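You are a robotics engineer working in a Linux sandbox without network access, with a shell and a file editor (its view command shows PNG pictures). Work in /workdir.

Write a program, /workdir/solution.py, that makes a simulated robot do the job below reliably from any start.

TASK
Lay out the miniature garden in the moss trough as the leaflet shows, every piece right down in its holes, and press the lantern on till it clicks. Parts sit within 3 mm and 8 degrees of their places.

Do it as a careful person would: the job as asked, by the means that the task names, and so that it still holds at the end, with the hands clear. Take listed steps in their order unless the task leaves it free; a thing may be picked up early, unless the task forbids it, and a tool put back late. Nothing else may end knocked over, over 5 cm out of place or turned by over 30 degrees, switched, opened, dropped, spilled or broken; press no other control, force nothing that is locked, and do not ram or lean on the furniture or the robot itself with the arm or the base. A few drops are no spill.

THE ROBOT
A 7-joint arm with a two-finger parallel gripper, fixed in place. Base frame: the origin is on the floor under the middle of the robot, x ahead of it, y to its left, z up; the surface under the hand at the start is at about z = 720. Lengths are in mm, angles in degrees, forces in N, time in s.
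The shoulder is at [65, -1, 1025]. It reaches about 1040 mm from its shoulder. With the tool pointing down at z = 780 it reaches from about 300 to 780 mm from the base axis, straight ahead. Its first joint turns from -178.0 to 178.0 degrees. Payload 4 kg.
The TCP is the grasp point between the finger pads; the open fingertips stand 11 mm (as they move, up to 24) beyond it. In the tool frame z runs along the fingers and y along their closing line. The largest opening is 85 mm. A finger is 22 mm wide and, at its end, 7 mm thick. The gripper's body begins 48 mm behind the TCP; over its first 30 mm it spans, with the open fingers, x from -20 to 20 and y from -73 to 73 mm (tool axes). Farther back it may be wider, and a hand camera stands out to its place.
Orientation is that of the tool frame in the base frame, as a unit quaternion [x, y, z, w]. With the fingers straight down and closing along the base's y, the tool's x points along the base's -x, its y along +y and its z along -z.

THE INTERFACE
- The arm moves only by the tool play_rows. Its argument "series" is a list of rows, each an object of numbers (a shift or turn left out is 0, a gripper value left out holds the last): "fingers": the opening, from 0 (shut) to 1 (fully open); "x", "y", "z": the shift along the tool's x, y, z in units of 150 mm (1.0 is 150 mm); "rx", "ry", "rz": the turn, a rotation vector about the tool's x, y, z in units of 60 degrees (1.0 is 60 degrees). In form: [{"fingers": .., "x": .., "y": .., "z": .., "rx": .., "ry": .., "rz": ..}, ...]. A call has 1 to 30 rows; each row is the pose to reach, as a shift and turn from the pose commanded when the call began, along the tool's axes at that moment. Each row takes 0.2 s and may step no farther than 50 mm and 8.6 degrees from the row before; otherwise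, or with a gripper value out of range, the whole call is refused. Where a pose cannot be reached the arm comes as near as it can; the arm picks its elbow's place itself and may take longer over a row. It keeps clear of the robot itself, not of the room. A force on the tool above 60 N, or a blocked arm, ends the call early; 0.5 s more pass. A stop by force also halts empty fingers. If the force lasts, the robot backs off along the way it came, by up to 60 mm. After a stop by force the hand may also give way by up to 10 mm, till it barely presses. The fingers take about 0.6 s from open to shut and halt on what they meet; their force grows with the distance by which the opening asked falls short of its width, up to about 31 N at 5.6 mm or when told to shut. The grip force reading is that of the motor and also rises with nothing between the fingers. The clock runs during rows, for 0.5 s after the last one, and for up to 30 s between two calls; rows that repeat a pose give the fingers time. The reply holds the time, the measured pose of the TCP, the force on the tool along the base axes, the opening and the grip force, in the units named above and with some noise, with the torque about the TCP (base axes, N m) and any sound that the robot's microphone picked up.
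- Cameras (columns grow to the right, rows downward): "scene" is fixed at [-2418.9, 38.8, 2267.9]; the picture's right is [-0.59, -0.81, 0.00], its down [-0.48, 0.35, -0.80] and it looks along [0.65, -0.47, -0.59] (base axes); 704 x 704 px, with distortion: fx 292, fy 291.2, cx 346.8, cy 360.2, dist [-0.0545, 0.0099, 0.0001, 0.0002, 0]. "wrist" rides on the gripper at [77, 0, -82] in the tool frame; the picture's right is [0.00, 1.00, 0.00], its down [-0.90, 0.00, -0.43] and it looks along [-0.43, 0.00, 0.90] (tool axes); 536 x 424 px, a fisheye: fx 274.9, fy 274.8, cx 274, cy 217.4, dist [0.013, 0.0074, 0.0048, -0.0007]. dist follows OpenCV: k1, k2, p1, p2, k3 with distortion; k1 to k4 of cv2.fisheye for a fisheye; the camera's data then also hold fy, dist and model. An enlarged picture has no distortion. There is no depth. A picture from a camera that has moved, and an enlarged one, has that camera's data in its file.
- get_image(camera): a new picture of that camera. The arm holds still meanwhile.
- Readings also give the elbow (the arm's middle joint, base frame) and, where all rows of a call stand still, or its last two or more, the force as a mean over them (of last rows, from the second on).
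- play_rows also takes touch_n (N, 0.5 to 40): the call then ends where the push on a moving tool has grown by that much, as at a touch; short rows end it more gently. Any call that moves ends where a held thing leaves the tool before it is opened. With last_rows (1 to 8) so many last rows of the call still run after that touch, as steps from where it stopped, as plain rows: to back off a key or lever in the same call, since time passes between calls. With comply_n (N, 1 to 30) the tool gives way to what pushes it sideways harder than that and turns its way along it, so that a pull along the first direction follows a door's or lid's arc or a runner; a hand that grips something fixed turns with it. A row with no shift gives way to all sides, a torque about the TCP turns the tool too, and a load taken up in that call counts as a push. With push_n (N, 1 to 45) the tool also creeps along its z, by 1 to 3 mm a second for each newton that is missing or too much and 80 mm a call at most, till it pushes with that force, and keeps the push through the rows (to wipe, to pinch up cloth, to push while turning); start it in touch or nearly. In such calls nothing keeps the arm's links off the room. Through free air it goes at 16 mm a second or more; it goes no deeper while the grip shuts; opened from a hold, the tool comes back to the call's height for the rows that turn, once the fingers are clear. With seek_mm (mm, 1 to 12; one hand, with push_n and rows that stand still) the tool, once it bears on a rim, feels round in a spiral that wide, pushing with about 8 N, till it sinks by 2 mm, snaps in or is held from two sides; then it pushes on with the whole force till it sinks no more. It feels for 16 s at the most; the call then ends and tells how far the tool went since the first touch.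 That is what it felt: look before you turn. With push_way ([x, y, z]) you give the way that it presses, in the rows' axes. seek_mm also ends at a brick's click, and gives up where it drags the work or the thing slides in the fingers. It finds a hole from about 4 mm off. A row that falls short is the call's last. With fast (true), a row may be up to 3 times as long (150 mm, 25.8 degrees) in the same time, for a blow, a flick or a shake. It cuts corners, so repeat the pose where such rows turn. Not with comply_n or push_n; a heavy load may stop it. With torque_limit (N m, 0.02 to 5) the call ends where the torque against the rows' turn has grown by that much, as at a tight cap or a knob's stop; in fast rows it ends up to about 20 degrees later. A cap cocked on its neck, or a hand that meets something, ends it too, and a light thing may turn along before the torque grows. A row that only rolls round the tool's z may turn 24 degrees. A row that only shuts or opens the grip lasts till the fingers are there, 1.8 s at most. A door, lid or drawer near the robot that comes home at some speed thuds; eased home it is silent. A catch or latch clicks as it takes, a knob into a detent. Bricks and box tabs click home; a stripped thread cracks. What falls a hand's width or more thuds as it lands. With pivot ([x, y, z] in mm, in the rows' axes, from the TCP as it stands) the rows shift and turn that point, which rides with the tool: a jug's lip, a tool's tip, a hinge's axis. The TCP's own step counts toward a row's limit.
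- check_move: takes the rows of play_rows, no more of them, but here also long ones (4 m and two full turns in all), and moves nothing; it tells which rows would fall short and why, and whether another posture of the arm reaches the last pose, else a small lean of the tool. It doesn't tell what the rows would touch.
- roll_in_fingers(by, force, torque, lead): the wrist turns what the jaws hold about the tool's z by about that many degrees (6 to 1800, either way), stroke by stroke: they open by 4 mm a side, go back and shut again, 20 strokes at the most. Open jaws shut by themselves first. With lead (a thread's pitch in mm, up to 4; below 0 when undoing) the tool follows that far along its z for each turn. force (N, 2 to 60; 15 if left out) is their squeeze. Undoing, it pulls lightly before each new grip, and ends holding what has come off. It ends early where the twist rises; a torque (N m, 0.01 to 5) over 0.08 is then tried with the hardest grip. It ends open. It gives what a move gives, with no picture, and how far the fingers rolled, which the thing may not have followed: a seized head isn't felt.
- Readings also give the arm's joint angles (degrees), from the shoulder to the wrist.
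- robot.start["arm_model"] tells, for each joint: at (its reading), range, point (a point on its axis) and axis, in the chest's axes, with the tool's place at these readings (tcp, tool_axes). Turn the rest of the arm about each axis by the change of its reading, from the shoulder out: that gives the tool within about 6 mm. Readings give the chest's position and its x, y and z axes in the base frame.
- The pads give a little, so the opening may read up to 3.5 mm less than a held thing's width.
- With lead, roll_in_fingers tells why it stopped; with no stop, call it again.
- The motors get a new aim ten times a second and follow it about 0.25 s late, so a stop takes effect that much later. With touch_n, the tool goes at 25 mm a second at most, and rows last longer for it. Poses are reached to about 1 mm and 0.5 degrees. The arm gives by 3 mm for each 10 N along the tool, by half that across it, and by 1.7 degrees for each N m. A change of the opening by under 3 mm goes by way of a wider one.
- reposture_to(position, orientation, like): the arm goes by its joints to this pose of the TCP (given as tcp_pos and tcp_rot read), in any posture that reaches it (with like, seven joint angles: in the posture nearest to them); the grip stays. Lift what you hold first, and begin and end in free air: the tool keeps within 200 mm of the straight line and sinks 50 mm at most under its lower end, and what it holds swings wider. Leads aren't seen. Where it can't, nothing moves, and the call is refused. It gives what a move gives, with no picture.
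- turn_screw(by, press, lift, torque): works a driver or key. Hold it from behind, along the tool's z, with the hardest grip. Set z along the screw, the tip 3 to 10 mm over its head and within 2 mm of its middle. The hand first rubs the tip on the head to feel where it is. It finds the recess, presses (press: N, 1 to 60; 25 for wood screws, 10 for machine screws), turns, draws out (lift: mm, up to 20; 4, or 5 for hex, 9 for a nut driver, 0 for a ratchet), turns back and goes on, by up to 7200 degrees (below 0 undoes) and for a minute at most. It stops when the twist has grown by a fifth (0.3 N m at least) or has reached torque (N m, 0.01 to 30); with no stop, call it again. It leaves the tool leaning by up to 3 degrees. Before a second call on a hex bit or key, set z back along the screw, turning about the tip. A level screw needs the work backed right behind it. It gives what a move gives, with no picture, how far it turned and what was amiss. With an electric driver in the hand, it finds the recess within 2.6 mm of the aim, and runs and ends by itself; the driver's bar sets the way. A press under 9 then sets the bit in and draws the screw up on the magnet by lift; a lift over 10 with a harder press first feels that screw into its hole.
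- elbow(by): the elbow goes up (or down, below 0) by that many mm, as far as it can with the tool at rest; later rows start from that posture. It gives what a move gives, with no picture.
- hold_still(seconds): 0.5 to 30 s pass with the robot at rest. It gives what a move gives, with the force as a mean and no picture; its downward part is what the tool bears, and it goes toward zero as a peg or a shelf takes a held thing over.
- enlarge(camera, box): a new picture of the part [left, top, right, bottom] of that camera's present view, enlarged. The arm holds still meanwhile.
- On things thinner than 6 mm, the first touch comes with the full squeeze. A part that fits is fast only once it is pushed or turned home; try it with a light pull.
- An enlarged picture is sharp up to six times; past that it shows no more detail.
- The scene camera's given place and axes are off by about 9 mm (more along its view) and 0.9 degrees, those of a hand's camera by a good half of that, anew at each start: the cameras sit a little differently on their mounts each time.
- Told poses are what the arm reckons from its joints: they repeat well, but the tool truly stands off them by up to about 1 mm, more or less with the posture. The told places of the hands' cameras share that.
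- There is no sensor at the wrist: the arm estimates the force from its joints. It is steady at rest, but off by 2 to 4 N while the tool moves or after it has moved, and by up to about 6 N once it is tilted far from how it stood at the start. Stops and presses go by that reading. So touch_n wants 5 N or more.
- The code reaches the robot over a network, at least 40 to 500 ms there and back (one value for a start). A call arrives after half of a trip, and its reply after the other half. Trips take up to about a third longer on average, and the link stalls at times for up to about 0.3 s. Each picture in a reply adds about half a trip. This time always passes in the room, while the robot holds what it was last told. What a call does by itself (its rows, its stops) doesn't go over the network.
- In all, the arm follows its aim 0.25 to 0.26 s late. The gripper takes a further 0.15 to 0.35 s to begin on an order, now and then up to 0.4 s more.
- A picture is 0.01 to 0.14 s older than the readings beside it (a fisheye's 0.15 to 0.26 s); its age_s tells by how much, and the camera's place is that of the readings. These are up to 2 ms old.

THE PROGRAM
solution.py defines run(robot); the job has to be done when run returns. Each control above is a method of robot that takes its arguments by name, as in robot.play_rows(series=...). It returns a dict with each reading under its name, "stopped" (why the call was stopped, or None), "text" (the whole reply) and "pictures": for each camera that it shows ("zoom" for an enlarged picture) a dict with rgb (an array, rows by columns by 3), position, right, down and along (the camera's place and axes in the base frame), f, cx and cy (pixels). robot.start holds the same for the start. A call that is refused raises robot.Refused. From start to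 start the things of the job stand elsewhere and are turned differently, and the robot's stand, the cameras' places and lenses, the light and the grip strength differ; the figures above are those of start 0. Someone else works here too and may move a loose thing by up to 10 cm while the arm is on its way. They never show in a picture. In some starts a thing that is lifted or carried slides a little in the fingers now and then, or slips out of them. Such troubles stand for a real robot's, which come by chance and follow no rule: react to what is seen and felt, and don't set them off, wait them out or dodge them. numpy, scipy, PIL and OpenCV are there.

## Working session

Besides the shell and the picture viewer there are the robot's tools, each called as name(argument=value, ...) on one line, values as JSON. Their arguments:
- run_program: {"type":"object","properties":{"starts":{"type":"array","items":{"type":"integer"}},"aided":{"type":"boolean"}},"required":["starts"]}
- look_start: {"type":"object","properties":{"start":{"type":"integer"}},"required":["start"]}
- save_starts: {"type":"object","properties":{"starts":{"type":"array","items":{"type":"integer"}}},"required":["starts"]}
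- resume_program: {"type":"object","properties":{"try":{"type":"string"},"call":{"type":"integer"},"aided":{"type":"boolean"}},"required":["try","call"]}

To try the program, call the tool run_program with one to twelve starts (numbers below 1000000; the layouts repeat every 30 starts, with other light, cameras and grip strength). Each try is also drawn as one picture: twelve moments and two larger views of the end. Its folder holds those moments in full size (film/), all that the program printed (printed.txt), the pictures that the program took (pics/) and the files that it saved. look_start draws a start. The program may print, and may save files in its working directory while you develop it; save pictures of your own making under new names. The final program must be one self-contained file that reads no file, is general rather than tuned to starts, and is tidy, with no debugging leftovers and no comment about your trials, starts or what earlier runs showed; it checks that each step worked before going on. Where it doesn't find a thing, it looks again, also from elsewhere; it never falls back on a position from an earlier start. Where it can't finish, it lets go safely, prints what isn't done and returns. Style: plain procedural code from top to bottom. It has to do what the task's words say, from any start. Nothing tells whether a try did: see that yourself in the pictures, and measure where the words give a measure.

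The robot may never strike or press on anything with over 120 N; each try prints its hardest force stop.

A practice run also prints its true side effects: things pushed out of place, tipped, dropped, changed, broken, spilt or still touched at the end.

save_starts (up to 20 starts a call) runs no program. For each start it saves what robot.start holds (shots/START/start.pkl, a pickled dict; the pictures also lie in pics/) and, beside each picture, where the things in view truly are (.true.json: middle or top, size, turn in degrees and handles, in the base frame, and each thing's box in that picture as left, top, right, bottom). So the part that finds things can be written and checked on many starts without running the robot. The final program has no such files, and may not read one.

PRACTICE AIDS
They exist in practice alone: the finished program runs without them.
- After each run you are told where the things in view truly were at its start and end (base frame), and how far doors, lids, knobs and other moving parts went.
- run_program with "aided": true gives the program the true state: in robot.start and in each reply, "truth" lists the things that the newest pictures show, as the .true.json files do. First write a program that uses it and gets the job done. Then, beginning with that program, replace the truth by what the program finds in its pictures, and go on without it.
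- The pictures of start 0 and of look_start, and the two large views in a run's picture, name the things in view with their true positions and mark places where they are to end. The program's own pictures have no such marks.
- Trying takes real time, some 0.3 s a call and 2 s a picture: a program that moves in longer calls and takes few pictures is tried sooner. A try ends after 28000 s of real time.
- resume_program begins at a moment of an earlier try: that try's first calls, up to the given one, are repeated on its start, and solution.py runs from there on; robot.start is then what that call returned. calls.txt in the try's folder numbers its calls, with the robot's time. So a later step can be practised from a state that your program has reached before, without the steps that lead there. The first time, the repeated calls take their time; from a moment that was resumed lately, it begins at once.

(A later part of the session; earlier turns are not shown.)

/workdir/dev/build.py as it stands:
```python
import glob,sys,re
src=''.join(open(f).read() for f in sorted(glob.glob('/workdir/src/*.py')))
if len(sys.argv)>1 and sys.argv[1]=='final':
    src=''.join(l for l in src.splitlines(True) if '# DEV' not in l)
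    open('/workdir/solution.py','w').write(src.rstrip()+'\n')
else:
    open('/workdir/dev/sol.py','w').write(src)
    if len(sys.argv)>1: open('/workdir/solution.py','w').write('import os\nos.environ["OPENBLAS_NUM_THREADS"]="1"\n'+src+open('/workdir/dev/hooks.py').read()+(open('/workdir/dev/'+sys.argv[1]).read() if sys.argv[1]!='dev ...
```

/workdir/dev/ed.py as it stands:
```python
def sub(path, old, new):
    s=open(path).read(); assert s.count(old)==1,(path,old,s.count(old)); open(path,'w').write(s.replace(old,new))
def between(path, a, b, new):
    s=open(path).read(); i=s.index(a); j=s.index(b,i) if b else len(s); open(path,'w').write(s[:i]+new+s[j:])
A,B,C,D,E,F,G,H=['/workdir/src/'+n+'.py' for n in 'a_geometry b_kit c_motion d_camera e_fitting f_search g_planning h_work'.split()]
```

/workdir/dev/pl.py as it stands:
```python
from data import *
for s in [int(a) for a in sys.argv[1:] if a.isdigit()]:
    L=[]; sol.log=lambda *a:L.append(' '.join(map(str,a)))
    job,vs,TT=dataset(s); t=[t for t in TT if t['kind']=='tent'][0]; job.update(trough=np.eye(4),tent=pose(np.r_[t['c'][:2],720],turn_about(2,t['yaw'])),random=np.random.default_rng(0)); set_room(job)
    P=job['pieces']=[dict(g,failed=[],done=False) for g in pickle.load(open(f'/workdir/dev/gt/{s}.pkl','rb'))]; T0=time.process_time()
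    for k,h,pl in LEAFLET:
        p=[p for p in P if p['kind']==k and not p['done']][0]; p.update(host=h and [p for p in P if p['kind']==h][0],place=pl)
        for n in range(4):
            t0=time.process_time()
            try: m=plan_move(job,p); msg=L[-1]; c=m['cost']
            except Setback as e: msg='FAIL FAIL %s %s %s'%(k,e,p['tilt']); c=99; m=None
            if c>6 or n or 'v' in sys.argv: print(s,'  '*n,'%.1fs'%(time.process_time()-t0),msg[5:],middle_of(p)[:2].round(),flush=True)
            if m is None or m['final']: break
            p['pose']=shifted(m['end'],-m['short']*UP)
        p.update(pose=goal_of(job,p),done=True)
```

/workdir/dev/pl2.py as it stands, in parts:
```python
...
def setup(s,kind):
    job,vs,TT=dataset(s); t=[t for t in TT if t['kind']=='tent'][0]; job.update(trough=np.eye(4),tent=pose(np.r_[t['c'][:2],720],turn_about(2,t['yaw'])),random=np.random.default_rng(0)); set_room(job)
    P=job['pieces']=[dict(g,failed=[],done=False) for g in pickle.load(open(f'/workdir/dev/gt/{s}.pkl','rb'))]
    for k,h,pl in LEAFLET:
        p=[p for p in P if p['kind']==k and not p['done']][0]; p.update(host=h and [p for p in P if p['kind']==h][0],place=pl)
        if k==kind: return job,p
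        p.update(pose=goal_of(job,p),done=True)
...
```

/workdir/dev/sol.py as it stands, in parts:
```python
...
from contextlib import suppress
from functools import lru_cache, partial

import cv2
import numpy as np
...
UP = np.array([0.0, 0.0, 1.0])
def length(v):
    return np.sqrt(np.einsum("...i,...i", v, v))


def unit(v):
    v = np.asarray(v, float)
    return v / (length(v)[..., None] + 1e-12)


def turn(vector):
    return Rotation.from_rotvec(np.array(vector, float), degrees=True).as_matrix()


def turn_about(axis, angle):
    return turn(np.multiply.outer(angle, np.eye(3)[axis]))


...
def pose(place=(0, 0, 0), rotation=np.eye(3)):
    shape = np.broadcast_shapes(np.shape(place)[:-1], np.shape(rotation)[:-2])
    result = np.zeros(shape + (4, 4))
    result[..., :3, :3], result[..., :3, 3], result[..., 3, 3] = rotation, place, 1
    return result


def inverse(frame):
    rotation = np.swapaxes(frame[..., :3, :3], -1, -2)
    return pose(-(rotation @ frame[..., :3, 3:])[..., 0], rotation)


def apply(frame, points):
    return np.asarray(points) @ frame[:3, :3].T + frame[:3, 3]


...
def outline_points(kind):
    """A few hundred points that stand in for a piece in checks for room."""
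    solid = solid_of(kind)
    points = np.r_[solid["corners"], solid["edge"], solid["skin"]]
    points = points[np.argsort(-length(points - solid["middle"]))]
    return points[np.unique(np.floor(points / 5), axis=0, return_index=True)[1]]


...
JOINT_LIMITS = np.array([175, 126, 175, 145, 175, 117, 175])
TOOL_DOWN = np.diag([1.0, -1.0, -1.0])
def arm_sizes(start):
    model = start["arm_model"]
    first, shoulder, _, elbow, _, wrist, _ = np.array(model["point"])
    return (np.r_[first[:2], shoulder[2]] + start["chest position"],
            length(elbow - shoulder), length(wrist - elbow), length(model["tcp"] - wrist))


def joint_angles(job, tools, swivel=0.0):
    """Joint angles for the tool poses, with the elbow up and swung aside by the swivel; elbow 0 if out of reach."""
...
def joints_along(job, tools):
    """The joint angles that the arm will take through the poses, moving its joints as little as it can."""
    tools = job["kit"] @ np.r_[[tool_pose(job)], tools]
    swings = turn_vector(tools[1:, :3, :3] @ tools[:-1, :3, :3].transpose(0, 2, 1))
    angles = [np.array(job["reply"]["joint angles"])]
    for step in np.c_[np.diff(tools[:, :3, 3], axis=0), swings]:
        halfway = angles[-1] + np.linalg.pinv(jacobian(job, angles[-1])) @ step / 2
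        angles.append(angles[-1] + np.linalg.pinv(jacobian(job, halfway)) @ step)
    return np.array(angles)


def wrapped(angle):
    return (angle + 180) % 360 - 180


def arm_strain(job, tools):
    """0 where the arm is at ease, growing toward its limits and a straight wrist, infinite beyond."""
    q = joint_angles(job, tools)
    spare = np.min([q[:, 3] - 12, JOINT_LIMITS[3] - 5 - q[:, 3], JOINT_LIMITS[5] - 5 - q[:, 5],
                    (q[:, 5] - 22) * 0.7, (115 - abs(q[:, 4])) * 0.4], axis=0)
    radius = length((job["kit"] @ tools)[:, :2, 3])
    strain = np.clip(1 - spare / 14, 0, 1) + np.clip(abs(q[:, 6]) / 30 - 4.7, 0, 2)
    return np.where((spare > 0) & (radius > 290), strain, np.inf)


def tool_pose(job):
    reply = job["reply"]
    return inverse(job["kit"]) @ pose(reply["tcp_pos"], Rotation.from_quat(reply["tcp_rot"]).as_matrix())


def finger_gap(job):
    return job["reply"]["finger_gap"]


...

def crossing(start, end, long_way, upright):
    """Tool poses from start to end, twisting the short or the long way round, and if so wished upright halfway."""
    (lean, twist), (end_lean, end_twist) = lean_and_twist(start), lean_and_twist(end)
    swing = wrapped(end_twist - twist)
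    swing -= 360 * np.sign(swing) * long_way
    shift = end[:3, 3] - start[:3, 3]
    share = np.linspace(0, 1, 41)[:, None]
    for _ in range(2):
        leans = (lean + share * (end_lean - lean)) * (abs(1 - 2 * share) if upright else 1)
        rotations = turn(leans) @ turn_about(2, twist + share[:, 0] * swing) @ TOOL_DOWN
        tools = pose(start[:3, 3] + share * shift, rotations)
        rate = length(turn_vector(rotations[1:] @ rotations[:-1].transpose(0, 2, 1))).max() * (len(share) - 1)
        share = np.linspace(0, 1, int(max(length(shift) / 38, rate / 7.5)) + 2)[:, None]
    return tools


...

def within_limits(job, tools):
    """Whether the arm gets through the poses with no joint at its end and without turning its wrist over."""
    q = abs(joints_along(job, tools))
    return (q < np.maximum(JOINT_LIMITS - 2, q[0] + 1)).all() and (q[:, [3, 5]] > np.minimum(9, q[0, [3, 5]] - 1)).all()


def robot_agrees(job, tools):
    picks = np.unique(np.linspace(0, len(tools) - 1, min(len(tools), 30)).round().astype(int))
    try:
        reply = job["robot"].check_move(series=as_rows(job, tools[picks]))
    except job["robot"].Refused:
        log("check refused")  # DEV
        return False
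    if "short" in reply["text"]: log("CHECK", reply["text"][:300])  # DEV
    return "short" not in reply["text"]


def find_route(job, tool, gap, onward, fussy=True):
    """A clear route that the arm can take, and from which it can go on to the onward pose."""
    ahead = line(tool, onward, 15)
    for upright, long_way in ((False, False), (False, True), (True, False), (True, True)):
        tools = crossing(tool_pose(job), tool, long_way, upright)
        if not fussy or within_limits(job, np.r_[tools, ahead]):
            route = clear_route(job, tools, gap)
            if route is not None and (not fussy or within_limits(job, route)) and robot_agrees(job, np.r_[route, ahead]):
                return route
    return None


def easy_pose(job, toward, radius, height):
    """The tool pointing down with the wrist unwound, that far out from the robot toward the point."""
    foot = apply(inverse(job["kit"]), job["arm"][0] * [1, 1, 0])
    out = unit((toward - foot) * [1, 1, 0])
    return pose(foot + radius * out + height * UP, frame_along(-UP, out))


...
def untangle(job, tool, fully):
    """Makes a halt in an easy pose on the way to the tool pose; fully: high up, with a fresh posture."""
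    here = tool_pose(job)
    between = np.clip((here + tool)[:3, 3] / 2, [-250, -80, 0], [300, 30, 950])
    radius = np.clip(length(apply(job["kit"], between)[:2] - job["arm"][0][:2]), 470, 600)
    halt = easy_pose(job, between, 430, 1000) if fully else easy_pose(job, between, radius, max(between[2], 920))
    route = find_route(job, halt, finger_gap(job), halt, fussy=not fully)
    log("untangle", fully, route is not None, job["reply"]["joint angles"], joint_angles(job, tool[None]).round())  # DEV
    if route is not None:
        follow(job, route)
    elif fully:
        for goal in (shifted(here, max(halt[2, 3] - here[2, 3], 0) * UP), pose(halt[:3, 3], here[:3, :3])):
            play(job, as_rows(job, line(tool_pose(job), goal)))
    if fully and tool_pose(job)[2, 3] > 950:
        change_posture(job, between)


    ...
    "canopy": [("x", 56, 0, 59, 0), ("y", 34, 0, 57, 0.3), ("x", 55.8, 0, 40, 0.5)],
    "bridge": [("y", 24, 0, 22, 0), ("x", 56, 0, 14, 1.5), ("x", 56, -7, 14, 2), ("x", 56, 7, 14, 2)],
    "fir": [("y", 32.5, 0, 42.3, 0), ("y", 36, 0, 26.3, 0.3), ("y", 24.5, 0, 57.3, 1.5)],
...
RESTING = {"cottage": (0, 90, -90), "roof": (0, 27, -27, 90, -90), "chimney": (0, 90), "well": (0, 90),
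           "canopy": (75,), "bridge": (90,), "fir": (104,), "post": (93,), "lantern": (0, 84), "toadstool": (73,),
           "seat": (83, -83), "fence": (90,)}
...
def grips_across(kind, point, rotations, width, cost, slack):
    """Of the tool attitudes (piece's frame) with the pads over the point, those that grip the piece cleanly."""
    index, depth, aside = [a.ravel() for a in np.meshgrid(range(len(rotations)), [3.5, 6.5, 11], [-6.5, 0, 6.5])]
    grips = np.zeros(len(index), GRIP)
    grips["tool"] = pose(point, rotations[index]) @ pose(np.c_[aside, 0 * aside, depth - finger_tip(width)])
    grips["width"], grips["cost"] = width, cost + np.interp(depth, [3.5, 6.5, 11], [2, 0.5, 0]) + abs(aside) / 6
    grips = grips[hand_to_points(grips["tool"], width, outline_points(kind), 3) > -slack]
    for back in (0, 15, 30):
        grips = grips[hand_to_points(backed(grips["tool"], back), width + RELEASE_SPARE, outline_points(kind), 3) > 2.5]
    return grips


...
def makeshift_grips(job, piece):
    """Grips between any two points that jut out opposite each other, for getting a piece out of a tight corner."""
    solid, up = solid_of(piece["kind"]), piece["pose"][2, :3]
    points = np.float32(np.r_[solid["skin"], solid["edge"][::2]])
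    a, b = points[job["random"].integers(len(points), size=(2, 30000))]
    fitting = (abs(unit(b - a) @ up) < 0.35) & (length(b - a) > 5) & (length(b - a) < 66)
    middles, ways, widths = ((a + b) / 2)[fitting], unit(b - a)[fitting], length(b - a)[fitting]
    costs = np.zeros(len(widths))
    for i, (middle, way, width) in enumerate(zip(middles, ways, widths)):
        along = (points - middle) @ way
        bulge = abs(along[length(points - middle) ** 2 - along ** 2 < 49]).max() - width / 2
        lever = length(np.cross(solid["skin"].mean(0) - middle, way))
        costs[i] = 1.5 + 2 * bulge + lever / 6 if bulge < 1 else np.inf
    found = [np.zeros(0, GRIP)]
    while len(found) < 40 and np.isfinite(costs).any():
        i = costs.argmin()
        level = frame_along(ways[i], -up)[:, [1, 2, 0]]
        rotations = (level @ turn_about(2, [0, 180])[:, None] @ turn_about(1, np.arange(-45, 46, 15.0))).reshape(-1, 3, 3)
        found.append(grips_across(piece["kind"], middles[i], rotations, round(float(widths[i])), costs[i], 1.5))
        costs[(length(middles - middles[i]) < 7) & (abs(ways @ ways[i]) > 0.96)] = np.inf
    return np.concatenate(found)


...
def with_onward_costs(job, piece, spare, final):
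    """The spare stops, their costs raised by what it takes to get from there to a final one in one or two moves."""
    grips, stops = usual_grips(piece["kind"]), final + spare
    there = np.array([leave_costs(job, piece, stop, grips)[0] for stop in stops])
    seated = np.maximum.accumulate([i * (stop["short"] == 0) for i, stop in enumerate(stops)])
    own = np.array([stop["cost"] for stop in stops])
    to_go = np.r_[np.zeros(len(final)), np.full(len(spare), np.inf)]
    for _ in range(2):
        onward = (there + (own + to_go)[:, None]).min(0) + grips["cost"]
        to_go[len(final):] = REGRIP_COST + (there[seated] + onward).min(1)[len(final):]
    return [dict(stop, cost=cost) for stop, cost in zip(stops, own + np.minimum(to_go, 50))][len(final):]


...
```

```bash
cd /workdir/dev && python3 - <<'EOF'
from ed import *
between(C,'def arm_strain','def tool_pose','''def wrist_trouble(q):
    """0 for a wrist bent the usual way, 1 for one that is nearly straight or bent back."""
    return np.clip(np.maximum(2 - q[:, 5] / 15, abs(q[:, 4]) / 30 - 2.5), 0, 1)


def arm_strain(job, tools):
    """0 where the arm is at ease, growing toward its limits, infinite beyond them."""
    q = joint_angles(job, tools)
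    spare = np.min([q[:, 3] - 12, JOINT_LIMITS[3] - 5 - q[:, 3], JOINT_LIMITS[5] - 5 - q[:, 5]], axis=0)
    radius = length((job["kit"] @ tools)[:, :2, 3])
    strain = np.clip(1 - spare / 14, 0, 1) + 0.6 * wrist_trouble(q) + np.clip(abs(wrapped(q[:, 4] + q[:, 6])) / 40 - 3.5, 0, 1)
    return np.where((spare > 0) & (radius > 290), strain, np.inf)


''')
between(C,'def crossing','    (lean, twist), (end','''def crossing(start, end, long_way, bulge):
    """Tool poses from start to end, twisting the short or the long way round, with the bulge as an added lean halfway."""
''')
sub(C,'leans = (lean + share * (end_lean - lean)) * (abs(1 - 2 * share) if upright else 1)','leans = lean + share * (end_lean - lean) + np.sin(np.pi * share) * bulge')
between(C,'def within_limits','def robot_agrees','''def within_limits(job, tools):
    """Whether the arm gets through the poses smoothly, with no joint at its end, and leaves its wrist the usual way."""
    q = joints_along(job, tools)
    return ((abs(q) < np.maximum(JOINT_LIMITS - 2, abs(q[0]) + 1)).all() and abs(np.diff(q, axis=0)).max() < 22
            and q[:, 3].min() > min(6, q[0, 3] - 1) and (q[-1, 5] > 0 or wrist_trouble(joint_angles(job, tools[-1:]))[0] > 0))


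''')
between(C,'    for upright, long_way in','        if not fussy or','''    out = unit(tool[:3, 3] - robot_foot(job) - tool[2, 3] * UP)
    for bulge, long_way in product((0, 25, -25, 45, -45), (False, True)):
        tools = crossing(tool_pose(job), tool, long_way, bulge * out)
''')
sub(C,'''    foot = apply(inverse(job["kit"]), job["arm"][0] * [1, 1, 0])
''','''    foot = robot_foot(job)
''')
sub(C,'def tool_pose(job):','''def robot_foot(job):
    return apply(inverse(job["kit"]), job["arm"][0] * [1, 1, 0])


def tool_pose(job):''')
sub(C,'length(apply(job["kit"], between)[:2] - job["arm"][0][:2])','length((between - robot_foot(job))[:2])')
sub(A,'from functools import lru_cache, partial\n','from functools import lru_cache, partial\nfrom itertools import product\n')
sub(G,'own + np.minimum(to_go, 50)','own + to_go')
sub(G,'"bridge": (90,)','"bridge": (90, 50)')
sub(G,'("x", 56, -7, 14, 2), ("x", 56, 7, 14, 2)]','("x", 56, -7, 15, 1), ("x", 56, 7, 15, 1)]')
sub(G,'("x", 56, 0, 14, 1.5)','("x", 56, 0, 15, 0.5)')
sub(G,'(length(b - a) > 5)','(length(b - a) > 2.5)')
sub(G,'outline_points(kind), 3) > 2.5]','outline_points(kind), 3) > 3.2 - slack]')
EOF
cat > t15.py <<'EOF'
from pl2 import *
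s=int(sys.argv[1]); job,p=setup(s,'seat'); S=pickle.load(open(f'/workdir/shots/{s}/start.pkl','rb')); job['model']={k:np.array(v,float) for k,v in S['arm_model'].items()}
sol.robot_agrees=lambda j,t:True; sol.clear_route=lambda j,t,g:t
def put(T,q): B=job['kit']@T; job['reply']={'joint angles':q,'tcp_pos':B[:3,3],'tcp_rot':Rotation.from_matrix(B[:3,:3]).as_quat(),'finger_gap':30}
T=easy_pose(job,np.zeros(3),500,950); put(T,joint_angles(job,T[None])[0]); R=np.random.default_rng(1); st=np.zeros((2,2,2),int); tr0=0
for i in range(300):
    while True:
        G=pose([R.uniform(-420,420),R.uniform(-200,150),R.uniform(760,900)],turn(np.r_[unit(R.normal(size=2))*R.uniform(0,60),0])@turn_about(2,R.uniform(0,360))@TOOL_DOWN)
        if arm_strain(job,G[None])[0]<1.2: break
    if abs(job['reply']['joint angles'][2])>28 and not tr0: put(T,joint_angles(job,T[None])[0])
    tr=int(wrist_trouble(joint_angles(job,G[None]))[0]>0)
    r=find_route(job,G,30,G); st[tr0,tr,int(r is None)]+=1
    if r is None:
        b=np.clip((T+G)[:3,3]/2,[-250,-80,0],[300,30,950]); Hh=easy_pose(job,b,np.clip(length((b-robot_foot(job))[:2]),470,600),920); q0=np.round(job['reply']['joint angles']); r1=find_route(job,Hh,30,Hh)
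        put(Hh,joint_angles(job,Hh[None])[0]); r=find_route(job,G,30,G)
        if r is None or r1 is None: print(q0,joint_angles(job,G[None])[0].round(),r1 is not None,r is not None)
        if r is None: T=Hh; tr0=0; continue
    put(G,joints_along(job,r)[-1]); T=G; tr0=tr
    if not tr and i%5==0: put(T,joint_angles(job,T[None])[0])
print(st.tolist())
EOF
python3 build.py; python3 t15.py 5 & python3 t15.py 3; wait
```

```text
[ 63.  30.  47. 115. 169. -20.  57.] [  72.   61.   -0.   85.   49.   74. -152.] False True
[ 24.  59. -57. 104. -48. -50.  54.] [ 61.  73.   0.  20. -20.  98.  44.] False True
[[[199, 2], [43, 1]], [[41, 3], [10, 1]]]
[[[211, 6], [37, 1]], [[38, 0], [7, 0]]]
```

```bash
cd /workdir/dev; (python3 pl.py 0 1 2 3 4 5 6 > /tmp/p1.txt 2>&1 &  python3 pl.py 7 8 9 10 11 12 > /tmp/p2.txt 2>&1; wait); cat /tmp/p1.txt /tmp/p2.txt | sed 's/total //; s/short /s/' | grep "seat\|bridge\|FAIL\|rror" | grep -v "tilt 0 [0-3]\."
```

```text
0  1.7s seat tilt 98 18.6 pick 3.2 own 3.8 leave 3.4 stop 8.2 w 40 lean 55 -> 45 [-320.   15.  732.] tilt 0 s0 [-187. -159.]
1  0.0s bridge tilt 32 7.6 pick 3.2 own 1.6 leave 2.8 stop 0.0 w 24 lean 35 -> 38 final s0 [399. 142.]
1  1.4s seat tilt 84 14.3 pick 3.9 own 3.8 leave 4.5 stop 2.0 w 40 lean 54 -> 30 final s4 [-407.  -44.]
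2  2.4s seat tilt 71 36.6 pick 2.8 own 7.5 leave 5.0 stop 21.3 w 43 lean 45 -> 60 [-304.  -80.  749.] tilt 83 s0 MAKESHIFT inf [-385.  159.]
2    1.2s seat tilt 83 15.3 pick 1.8 own 1.2 leave 2.6 stop 9.7 w 40 lean 38 -> 45 [-320.   15.  732.] tilt 0 s0 [-285.  -80.]
2      0.1s seat tilt 0 4.7 pick 0.2 own 2.0 leave 2.5 stop 0.0 w 16 lean 8 -> 8 final s0 [-320.   15.]
3  2.1s bridge tilt 98 20.3 pick 2.1 own 1.5 leave 2.4 stop 14.3 w 56 lean 3 -> 48 [280.  -5. 746.] tilt 50 s0 [ 150. -166.]
3    0.6s bridge tilt 50 8.3 pick 2.3 own 3.0 leave 1.0 stop 2.0 w 56 lean 50 -> 0 final s4 [270.   5.]
3  3.3s seat tilt 82 27.0 pick 3.0 own 5.7 leave 0.8 stop 17.6 w 42 lean 30 -> 30 [-272.  -67.  749.] tilt 83 s0 MAKESHIFT inf [-404.  -54.]
3    1.7s seat tilt 83 11.6 pick 5.4 own 1.2 leave 1.5 stop 3.5 w 40 lean 61 -> 23 final s7 [-285.  -80.]
4  2.4s bridge tilt 170 30.1 pick 1.5 own 3.0 leave 3.0 stop 22.6 w 56 lean 39 -> 53 [258.  17. 756.] tilt 90 s0 [444. -51.]
4    0.7s bridge tilt 90 16.6 pick 0.4 own 1.5 leave 0.3 stop 14.3 w 56 lean 23 -> 18 [260.  15. 746.] tilt 50 s0 [270.   5.]
4      0.6s bridge tilt 50 8.3 pick 2.3 own 3.0 leave 1.0 stop 2.0 w 56 lean 50 -> 0 final s4 [270.   5.]
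4  1.3s seat tilt 83 14.5 pick 3.6 own 2.3 leave 5.1 stop 3.5 w 40 lean 53 -> 30 final s7 [-228. -171.]
5  0.5s bridge tilt 94 14.0 pick 2.1 own 4.1 leave 4.3 stop 3.5 w 56 lean 43 -> 53 final s7 [ 249. -167.]
6  1.3s seat tilt 81 15.3 pick 2.7 own 2.7 leave 7.9 stop 2.0 w 40 lean 24 -> 60 final s4 [-334. -167.]
7  0.9s bridge tilt 91 16.7 pick 3.5 own 4.1 leave 5.6 stop 3.5 w 56 lean 54 -> 38 final s7 [ 304. -166.]
7  1.9s seat tilt 82 14.4 pick 2.0 own 2.3 leave 2.0 stop 8.2 w 40 lean 46 -> 38 [-320.   15.  732.] tilt 0 s0 [ -74. -160.]
8  2.7s FAIL seat there is no room to grip it 84 [-282.  182.]
9  1.4s bridge tilt 92 15.7 pick 3.4 own 4.1 leave 4.8 stop 3.5 w 56 lean 47 -> 45 final s7 [  99. -166.]
9  3.1s seat tilt 85 24.9 pick 1.4 own 4.9 leave 0.6 stop 18.0 w 39 lean 15 -> 13 [-272.  -67.  749.] tilt 83 s0 MAKESHIFT 26.1 [-406.  -23.]
9    1.6s seat tilt 83 12.0 pick 2.8 own 3.8 leave 3.4 stop 2.0 w 40 lean 53 -> 30 final s4 [-285.  -80.]
10  1.3s seat tilt 79 12.7 pick 3.0 own 2.7 leave 5.0 stop 2.0 w 40 lean 30 -> 53 final s4 [-185. -164.]
11  2.3s bridge tilt 38 19.0 pick 0.5 own 3.5 leave 0.6 stop 14.3 w 60 lean 19 -> 11 [260.  15. 746.] tilt 50 s0 MAKESHIFT inf [380. 150.]
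11    1.1s bridge tilt 50 8.3 pick 2.3 own 3.0 leave 1.0 stop 2.0 w 56 lean 50 -> 0 final s4 [270.   5.]
11  1.2s seat tilt 84 18.0 pick 4.4 own 2.3 leave 3.2 stop 8.2 w 40 lean 47 -> 38 [-320.   15.  732.] tilt 0 s0 [-409.  -76.]
12  3.0s seat tilt 80 23.4 pick 2.5 own 2.3 leave 1.1 stop 17.6 w 40 lean 41 -> 37 [-272.  -67.  749.] tilt 83 s0 [-421. -115.]
12    1.6s seat tilt 83 11.6 pick 5.4 own 1.2 leave 1.5 stop 3.5 w 40 lean 61 -> 23 final s7 [-285.  -80.]
```

```bash
cd /workdir && python3 dev/build.py dev && python3 -c "
import ast,sys;ast.parse(open('solution.py').read())" && python3 -m pyflakes solution.py 2>&1 | head; rm -f STOP
```

```text
python3.13: No module named pyflakes
```

run_program(starts=[3,11,13,14,15,16], aided=true)

```text
start 3: the program ran to its end; ended at 1458 s after 815 calls; force stops 0; side effects: none; picture: runs/013_start3/film.png
truly, at the start (base frame, mm): model cottage middle [612.0, 240.0, 757.0], turned -90.0 degrees; stone well middle [617.0, -190.0, 746.0], turned -90.0 degrees; well canopy middle [620.0, -392.0, 747.0], turned 120.0 degrees; arched bridge middle [361.0, -124.0, 738.0], turned -154.0 degrees; model fir tree middle [388.0, 153.0, 773.0], turned -45.0 degrees; garden seat middle [476.0, 429.0, 738.0], turned -53.0 degrees; model lamp post middle [628.0, 429.0, 760.0], turned -167.0 degrees; picket fence middle [492.0, -295.0, 752.0], turned -90.0 degrees; picket fence middle [437.0, -295.0, 752.0], turned -90.0 degrees; picket fence middle [437.0, -197.0, 752.0], turned -90.0 degrees; spotted toadstool middle [396.0, -216.0, 752.0], turned -38.0 degrees; spotted toadstool middle [398.0, -68.0, 752.0], turned -101.0 degrees; thatched roof middle [693.0, 333.0, 740.0], turned 52.0 degrees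; brick chimney middle [442.0, 240.0, 751.0], turned -90.0 degrees; post lantern middle [475.0, 331.0, 758.0], turned 65.0 degrees; moss trough middle [527.0, 25.0, 746.0], turned -90.0 degrees
truly, at the end (base frame, mm): model cottage middle [574.0, 114.0, 775.0], turned -90.0 degrees; stone well middle [578.0, -63.0, 764.0], turned 147.0 degrees; well canopy middle [578.0, -63.0, 785.0], turned -90.0 degrees; arched bridge middle [519.0, 1.0, 768.0], turned -90.0 degrees; model fir tree middle [583.0, 42.0, 793.0], turned 137.0 degrees; garden seat middle [507.0, 122.0, 769.0], turned -90.0 degrees; model lamp post middle [511.0, 65.0, 780.0], turned -157.0 degrees; picket fence middle [461.0, 121.0, 770.0], turned -91.0 degrees; picket fence middle [461.0, 59.0, 770.0], turned -91.0 degrees; picket fence middle [461.0, -69.0, 770.0], turned -90.0 degrees; spotted toadstool middle [519.0, -87.0, 772.0], turned -26.0 degrees; spotted toadstool middle [499.0, -49.0, 772.0], turned -157.0 degrees; thatched roof middle [574.0, 115.0, 813.0], turned -91.0 degrees; brick chimney middle [574.0, 102.0, 833.0], turned -90.0 degrees; post lantern middle [511.0, 65.0, 816.0], turned -49.0 degrees; moss trough middle [527.0, 25.0, 746.0], turned -90.0 degrees
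truly, parts that move: dial turns from 0 (shut) to 355 (open) degrees: 0 at the start, 0 to 0 on the way, 0 at the end; saucers drawer slides from 0 (shut) to 270 (open) mm: 0 at the start, 0 to 0 on the way, 0 at the end
All pieces are in place.
The lantern clicked.

start 11: the program ran to its end; ended at 2151 s after 1366 calls; force stops 0; side effects: none; picture: runs/013_start11/film.png
truly, at the start (base frame, mm): model cottage middle [534.0, 394.0, 755.0], turned -57.0 degrees; stone well middle [617.0, -240.0, 746.0], turned -90.0 degrees; well canopy middle [410.0, -425.0, 748.0], turned -88.0 degrees; arched bridge middle [677.0, -406.0, 740.0], turned -167.0 degrees; model fir tree middle [389.0, 323.0, 773.0], turned 47.0 degrees; garden seat middle [452.0, 384.0, 738.0], turned 34.0 degrees; model lamp post middle [455.0, 138.0, 760.0], turned -38.0 degrees; picket fence middle [492.0, -345.0, 752.0], turned -90.0 degrees; picket fence middle [437.0, -345.0, 752.0], turned -90.0 degrees; picket fence middle [437.0, -247.0, 752.0], turned -90.0 degrees; spotted toadstool middle [368.0, -300.0, 742.0], turned 175.0 degrees; spotted toadstool middle [342.0, -79.0, 742.0], turned -94.0 degrees; thatched roof middle [655.0, 374.0, 751.0], turned -151.0 degrees; brick chimney middle [442.0, 190.0, 751.0], turned -90.0 degrees; post lantern middle [424.0, 265.0, 758.0], turned 106.0 degrees; moss trough middle [527.0, -25.0, 746.0], turned -90.0 degrees
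truly, at the end (base frame, mm): model cottage middle [573.0, 65.0, 775.0], turned -91.0 degrees; stone well middle [576.0, -114.0, 764.0], turned 143.0 degrees; well canopy middle [577.0, -113.0, 785.0], turned 90.0 degrees; arched bridge middle [519.0, -49.0, 768.0], turned 90.0 degrees; model fir tree middle [583.0, -7.0, 793.0], turned 165.0 degrees; garden seat middle [507.0, 73.0, 769.0], turned -90.0 degrees; model lamp post middle [511.0, 15.0, 780.0], turned -35.0 degrees; picket fence middle [461.0, 71.0, 770.0], turned 90.0 degrees; picket fence middle [461.0, 9.0, 770.0], turned -90.0 degrees; picket fence middle [461.0, -119.0, 770.0], turned -90.0 degrees; spotted toadstool middle [519.0, -137.0, 772.0], turned -150.0 degrees; spotted toadstool middle [499.0, -99.0, 772.0], turned -117.0 degrees; thatched roof middle [572.0, 65.0, 813.0], turned -91.0 degrees; brick chimney middle [572.0, 52.0, 833.0], turned 179.0 degrees; post lantern middle [511.0, 15.0, 816.0], turned -155.0 degrees; moss trough middle [527.0, -25.0, 746.0], turned -90.0 degrees
truly, parts that move: dial turns from 0 (shut) to 355 (open) degrees: 0 at the start, 0 to 0 on the way, 0 at the end; saucers drawer slides from 0 (shut) to 270 (open) mm: 0 at the start, 0 to 0 on the way, 0 at the end
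Not in place: chimney
The lantern clicked.

start 13: the program ran to its end; ended at 1712 s after 863 calls; force stops 0; side effects: none; picture: runs/013_start13/film.png
truly, at the start (base frame, mm): model cottage middle [256.0, 807.0, 752.0], turned -4.0 degrees; model fir tree middle [-66.0, 658.0, 763.0], turned -9.0 degrees; garden seat middle [17.0, 576.0, 734.0], turned -173.0 degrees; model lamp post middle [4.0, 759.0, 760.0], turned -166.0 degrees; picket fence middle [521.0, 245.0, 752.0], turned -45.0 degrees; picket fence middle [482.0, 206.0, 752.0], turned -45.0 degrees; picket fence middle [413.0, 276.0, 752.0], turned -45.0 degrees; spotted toadstool middle [360.0, 206.0, 742.0], turned 151.0 degrees; spotted toadstool middle [394.0, 235.0, 752.0], turned -152.0 degrees; thatched roof middle [62.0, 523.0, 740.0], turned 104.0 degrees; brick chimney middle [107.0, 588.0, 751.0], turned -45.0 degrees
truly, at the end (base frame, mm): model cottage middle [289.0, 593.0, 775.0], turned -45.0 degrees; stone well middle [417.0, 469.0, 764.0], turned -158.0 degrees; well canopy middle [417.0, 470.0, 785.0], turned 135.0 degrees; arched bridge middle [331.0, 474.0, 768.0], turned -45.0 degrees; model fir tree middle [346.0, 549.0, 793.0], turned -29.0 degrees; garden seat middle [236.0, 551.0, 769.0], turned -45.0 degrees; model lamp post middle [280.0, 513.0, 780.0], turned -176.0 degrees; picket fence middle [205.0, 517.0, 770.0], turned -45.0 degrees; picket fence middle [249.0, 473.0, 770.0], turned 135.0 degrees; picket fence middle [340.0, 383.0, 770.0], turned -45.0 degrees; spotted toadstool middle [352.0, 425.0, 772.0], turned 112.0 degrees; spotted toadstool middle [393.0, 411.0, 772.0], turned -132.0 degrees; thatched roof middle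 [289.0, 593.0, 813.0], turned -46.0 degrees; brick chimney middle [298.0, 584.0, 833.0], turned -46.0 degrees; post lantern middle [280.0, 513.0, 816.0], turned 45.0 degrees; moss trough middle [320.0, 496.0, 746.0], turned -45.0 degrees
truly, parts that move: dial turns from 0 (shut) to 355 (open) degrees: 0 at the start, 0 to 0 on the way, 0 at the end; saucers drawer slides from 0 (shut) to 270 (open) mm: 0 at the start, 0 to 0 on the way, 0 at the end
All pieces are in place.
The lantern clicked.

start 14: the program ran to its end; ended at 1701 s after 925 calls; force stops 0; side effects: none; picture: runs/013_start14/film.png
truly, at the start (base frame, mm): model cottage middle [263.0, 673.0, 757.0], turned -45.0 degrees; stone well middle [709.0, 362.0, 736.0], turned -43.0 degrees; well canopy middle [314.0, 298.0, 747.0], turned 50.0 degrees; arched bridge middle [710.0, 237.0, 741.0], turned 108.0 degrees; model fir tree middle [260.0, 833.0, 734.0], turned 115.0 degrees; garden seat middle [112.0, 471.0, 730.0], turned -45.0 degrees; model lamp post middle [-18.0, 637.0, 760.0], turned -169.0 degrees; picket fence middle [556.0, 210.0, 752.0], turned -45.0 degrees; picket fence middle [518.0, 171.0, 752.0], turned -45.0 degrees; picket fence middle [448.0, 240.0, 752.0], turned -45.0 degrees; spotted toadstool middle [496.0, 88.0, 742.0], turned -140.0 degrees; spotted toadstool middle [366.0, 271.0, 752.0], turned 20.0 degrees; thatched roof middle [34.0, 748.0, 740.0], turned -115.0 degrees; brick chimney middle [143.0, 553.0, 751.0], turned -45.0 degrees; post lantern middle [173.0, 614.0, 758.0], turned 172.0 degrees; moss trough middle [355.0, 461.0, 746.0], turned -45.0 degrees
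truly, at the end (base frame, mm): model cottage middle [324.0, 558.0, 775.0], turned -45.0 degrees; stone well middle [453.0, 433.0, 764.0], turned 79.0 degrees; well canopy middle [453.0, 434.0, 785.0], turned 135.0 degrees; arched bridge middle [367.0, 438.0, 768.0], turned 134.0 degrees; model fir tree middle [382.0, 514.0, 793.0], turned -59.0 degrees; garden seat middle [271.0, 517.0, 769.0], turned -45.0 degrees; model lamp post middle [315.0, 478.0, 780.0], turned -7.0 degrees; picket fence middle [241.0, 483.0, 770.0], turned -45.0 degrees; picket fence middle [284.0, 439.0, 770.0], turned 135.0 degrees; picket fence middle [375.0, 348.0, 770.0], turned -45.0 degrees; spotted toadstool middle [429.0, 376.0, 772.0], turned 33.0 degrees; spotted toadstool middle [388.0, 389.0, 772.0], turned -18.0 degrees; thatched roof middle [324.0, 558.0, 813.0], turned -45.0 degrees; brick chimney middle [333.0, 549.0, 833.0], turned -46.0 degrees; post lantern middle [315.0, 478.0, 816.0], turned 16.0 degrees; moss trough middle [355.0, 461.0, 746.0], turned -45.0 degrees
truly, parts that move: kitchen scale tare button slides from 0 (shut) to 2 (open) mm: -0 at the start, -0 to -0 on the way, -0 at the end
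roof: it has shifted too far in the fingers
toadstool: there is no room to grip it
toadstool: there is no room to grip it
toadstool: there is no room to grip it
toadstool: there is no room to grip it
All pieces are in place.
The lantern clicked.

start 15: the program ran to its end; ended at 1247 s after 759 calls; force stops 0; side effects: none; picture: runs/013_start15/film.png
truly, at the start (base frame, mm): model cottage middle [662.0, 340.0, 757.0], turned -90.0 degrees; stone well middle [435.0, -11.0, 746.0], turned -97.0 degrees; well canopy middle [613.0, -285.0, 742.0], turned -29.0 degrees; arched bridge middle [536.0, -282.0, 742.0], turned 52.0 degrees; model fir tree middle [444.0, 211.0, 773.0], turned -129.0 degrees; garden seat middle [380.0, 327.0, 728.0], turned 117.0 degrees; model lamp post middle [457.0, 513.0, 760.0], turned 49.0 degrees; picket fence middle [542.0, -195.0, 752.0], turned -90.0 degrees; picket fence middle [487.0, -195.0, 752.0], turned -90.0 degrees; picket fence middle [487.0, -97.0, 752.0], turned -90.0 degrees; spotted toadstool middle [570.0, -34.0, 748.0], turned 33.0 degrees; spotted toadstool middle [403.0, -111.0, 742.0], turned 174.0 degrees; thatched roof middle [741.0, 437.0, 743.0], turned 18.0 degrees; brick chimney middle [492.0, 340.0, 751.0], turned -90.0 degrees; post lantern middle [466.0, 399.0, 758.0], turned -156.0 degrees
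truly, at the end (base frame, mm): model cottage middle [623.0, 214.0, 775.0], turned -90.0 degrees; stone well middle [628.0, 37.0, 764.0], turned -115.0 degrees; well canopy middle [628.0, 37.0, 785.0], turned -90.0 degrees; arched bridge middle [569.0, 100.0, 768.0], turned 90.0 degrees; model fir tree middle [633.0, 142.0, 793.0], turned 108.0 degrees; garden seat middle [557.0, 222.0, 769.0], turned -89.0 degrees; model lamp post middle [561.0, 165.0, 780.0], turned -10.0 degrees; picket fence middle [512.0, 31.0, 770.0], turned 90.0 degrees; picket fence middle [511.0, 221.0, 770.0], turned 91.0 degrees; picket fence middle [511.0, 159.0, 770.0], turned -89.0 degrees; spotted toadstool middle [549.0, 51.0, 772.0], turned -136.0 degrees; spotted toadstool middle [569.0, 12.0, 772.0], turned 27.0 degrees; thatched roof middle [622.0, 214.0, 813.0], turned -90.0 degrees; brick chimney middle [622.0, 201.0, 833.0], turned -88.0 degrees; post lantern middle [561.0, 165.0, 816.0], turned 123.0 degrees; moss trough middle [577.0, 125.0, 746.0], turned -90.0 degrees
truly, parts that move: saucers drawer slides from 0 (shut) to 270 (open) mm: 0 at the start, 0 to 0 on the way, 0 at the end
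All pieces are in place.
The lantern clicked.

start 16: the program ran to its end; ended at 1250 s after 763 calls; force stops 0; side effects: none; picture: runs/013_start16/film.png
truly, at the start (base frame, mm): model cottage middle [263.0, 744.0, 757.0], turned -45.0 degrees; stone well middle [472.0, 181.0, 736.0], turned -78.0 degrees; well canopy middle [394.0, 273.0, 738.0], turned -125.0 degrees; arched bridge middle [618.0, 207.0, 739.0], turned -3.0 degrees; model fir tree middle [117.0, 533.0, 763.0], turned -56.0 degrees; garden seat middle [193.0, 600.0, 738.0], turned -137.0 degrees; model lamp post middle [197.0, 499.0, 760.0], turned -98.0 degrees; picket fence middle [556.0, 281.0, 752.0], turned -45.0 degrees; picket fence middle [518.0, 242.0, 752.0], turned -45.0 degrees; picket fence middle [448.0, 311.0, 752.0], turned -45.0 degrees; spotted toadstool middle [569.0, 169.0, 752.0], turned -157.0 degrees; spotted toadstool middle [279.0, 377.0, 742.0], turned 79.0 degrees; thatched roof middle [253.0, 867.0, 743.0], turned 35.0 degrees; brick chimney middle [143.0, 624.0, 751.0], turned -45.0 degrees; post lantern middle [130.0, 670.0, 758.0], turned 103.0 degrees; moss trough middle [355.0, 532.0, 746.0], turned -45.0 degrees
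truly, at the end (base frame, mm): model cottage middle [324.0, 628.0, 775.0], turned -45.0 degrees; stone well middle [453.0, 505.0, 764.0], turned 164.0 degrees; well canopy middle [453.0, 505.0, 785.0], turned 135.0 degrees; arched bridge middle [366.0, 509.0, 768.0], turned -44.0 degrees; model fir tree middle [381.0, 585.0, 793.0], turned 159.0 degrees; garden seat middle [271.0, 587.0, 769.0], turned -45.0 degrees; model lamp post middle [315.0, 549.0, 780.0], turned 110.0 degrees; picket fence middle [241.0, 553.0, 770.0], turned -45.0 degrees; picket fence middle [284.0, 509.0, 770.0], turned 135.0 degrees; picket fence middle [375.0, 419.0, 770.0], turned -45.0 degrees; spotted toadstool middle [388.0, 460.0, 772.0], turned 52.0 degrees; spotted toadstool middle [429.0, 447.0, 772.0], turned 106.0 degrees; thatched roof middle [324.0, 628.0, 813.0], turned -45.0 degrees; brick chimney middle [334.0, 619.0, 833.0], turned -135.0 degrees; post lantern middle [315.0, 549.0, 816.0], turned 110.0 degrees; moss trough middle [355.0, 532.0, 746.0], turned -45.0 degrees
seat: the arm stopped short (stopped in row 17: the held thing left the tool; the commanded pose is now the measured one)
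All pieces are in place.
The lantern clicked.
```

```bash
cd /workdir; ls; wc -l src/*.py; ls runs | tail -20; cat dev/L
```

```text
dev
pics
runs
shots
solution.py
src
src_v1
start0
survey.py
survey.txt
survey2.py
  214 src/a_geometry.py
  210 src/b_kit.py
  353 src/c_motion.py
  179 src/d_camera.py
  164 src/e_fitting.py
  279 src/f_search.py
  213 src/g_planning.py
  308 src/h_work.py
 1920 total
010_start10
010_start11
010_start12
010_start2
010_start3
010_start4
010_start5
010_start6
010_start7
010_start8
010_start9
011_start4
012_start5
012_start6
013_start11
013_start13
013_start14
013_start15
013_start16
013_start3
#!/bin/bash
# usage: L rundir [pattern-from] 
grep -v "  spot\|CHECK\|elbow\|  now\|in hand at\|  target\|  close\|no direct" $1/log.txt | sed 's/stopped in row \([0-9]*\): the force on the tool changed.*/TOUCH\1/' | cut -c1-${W:-170}
```

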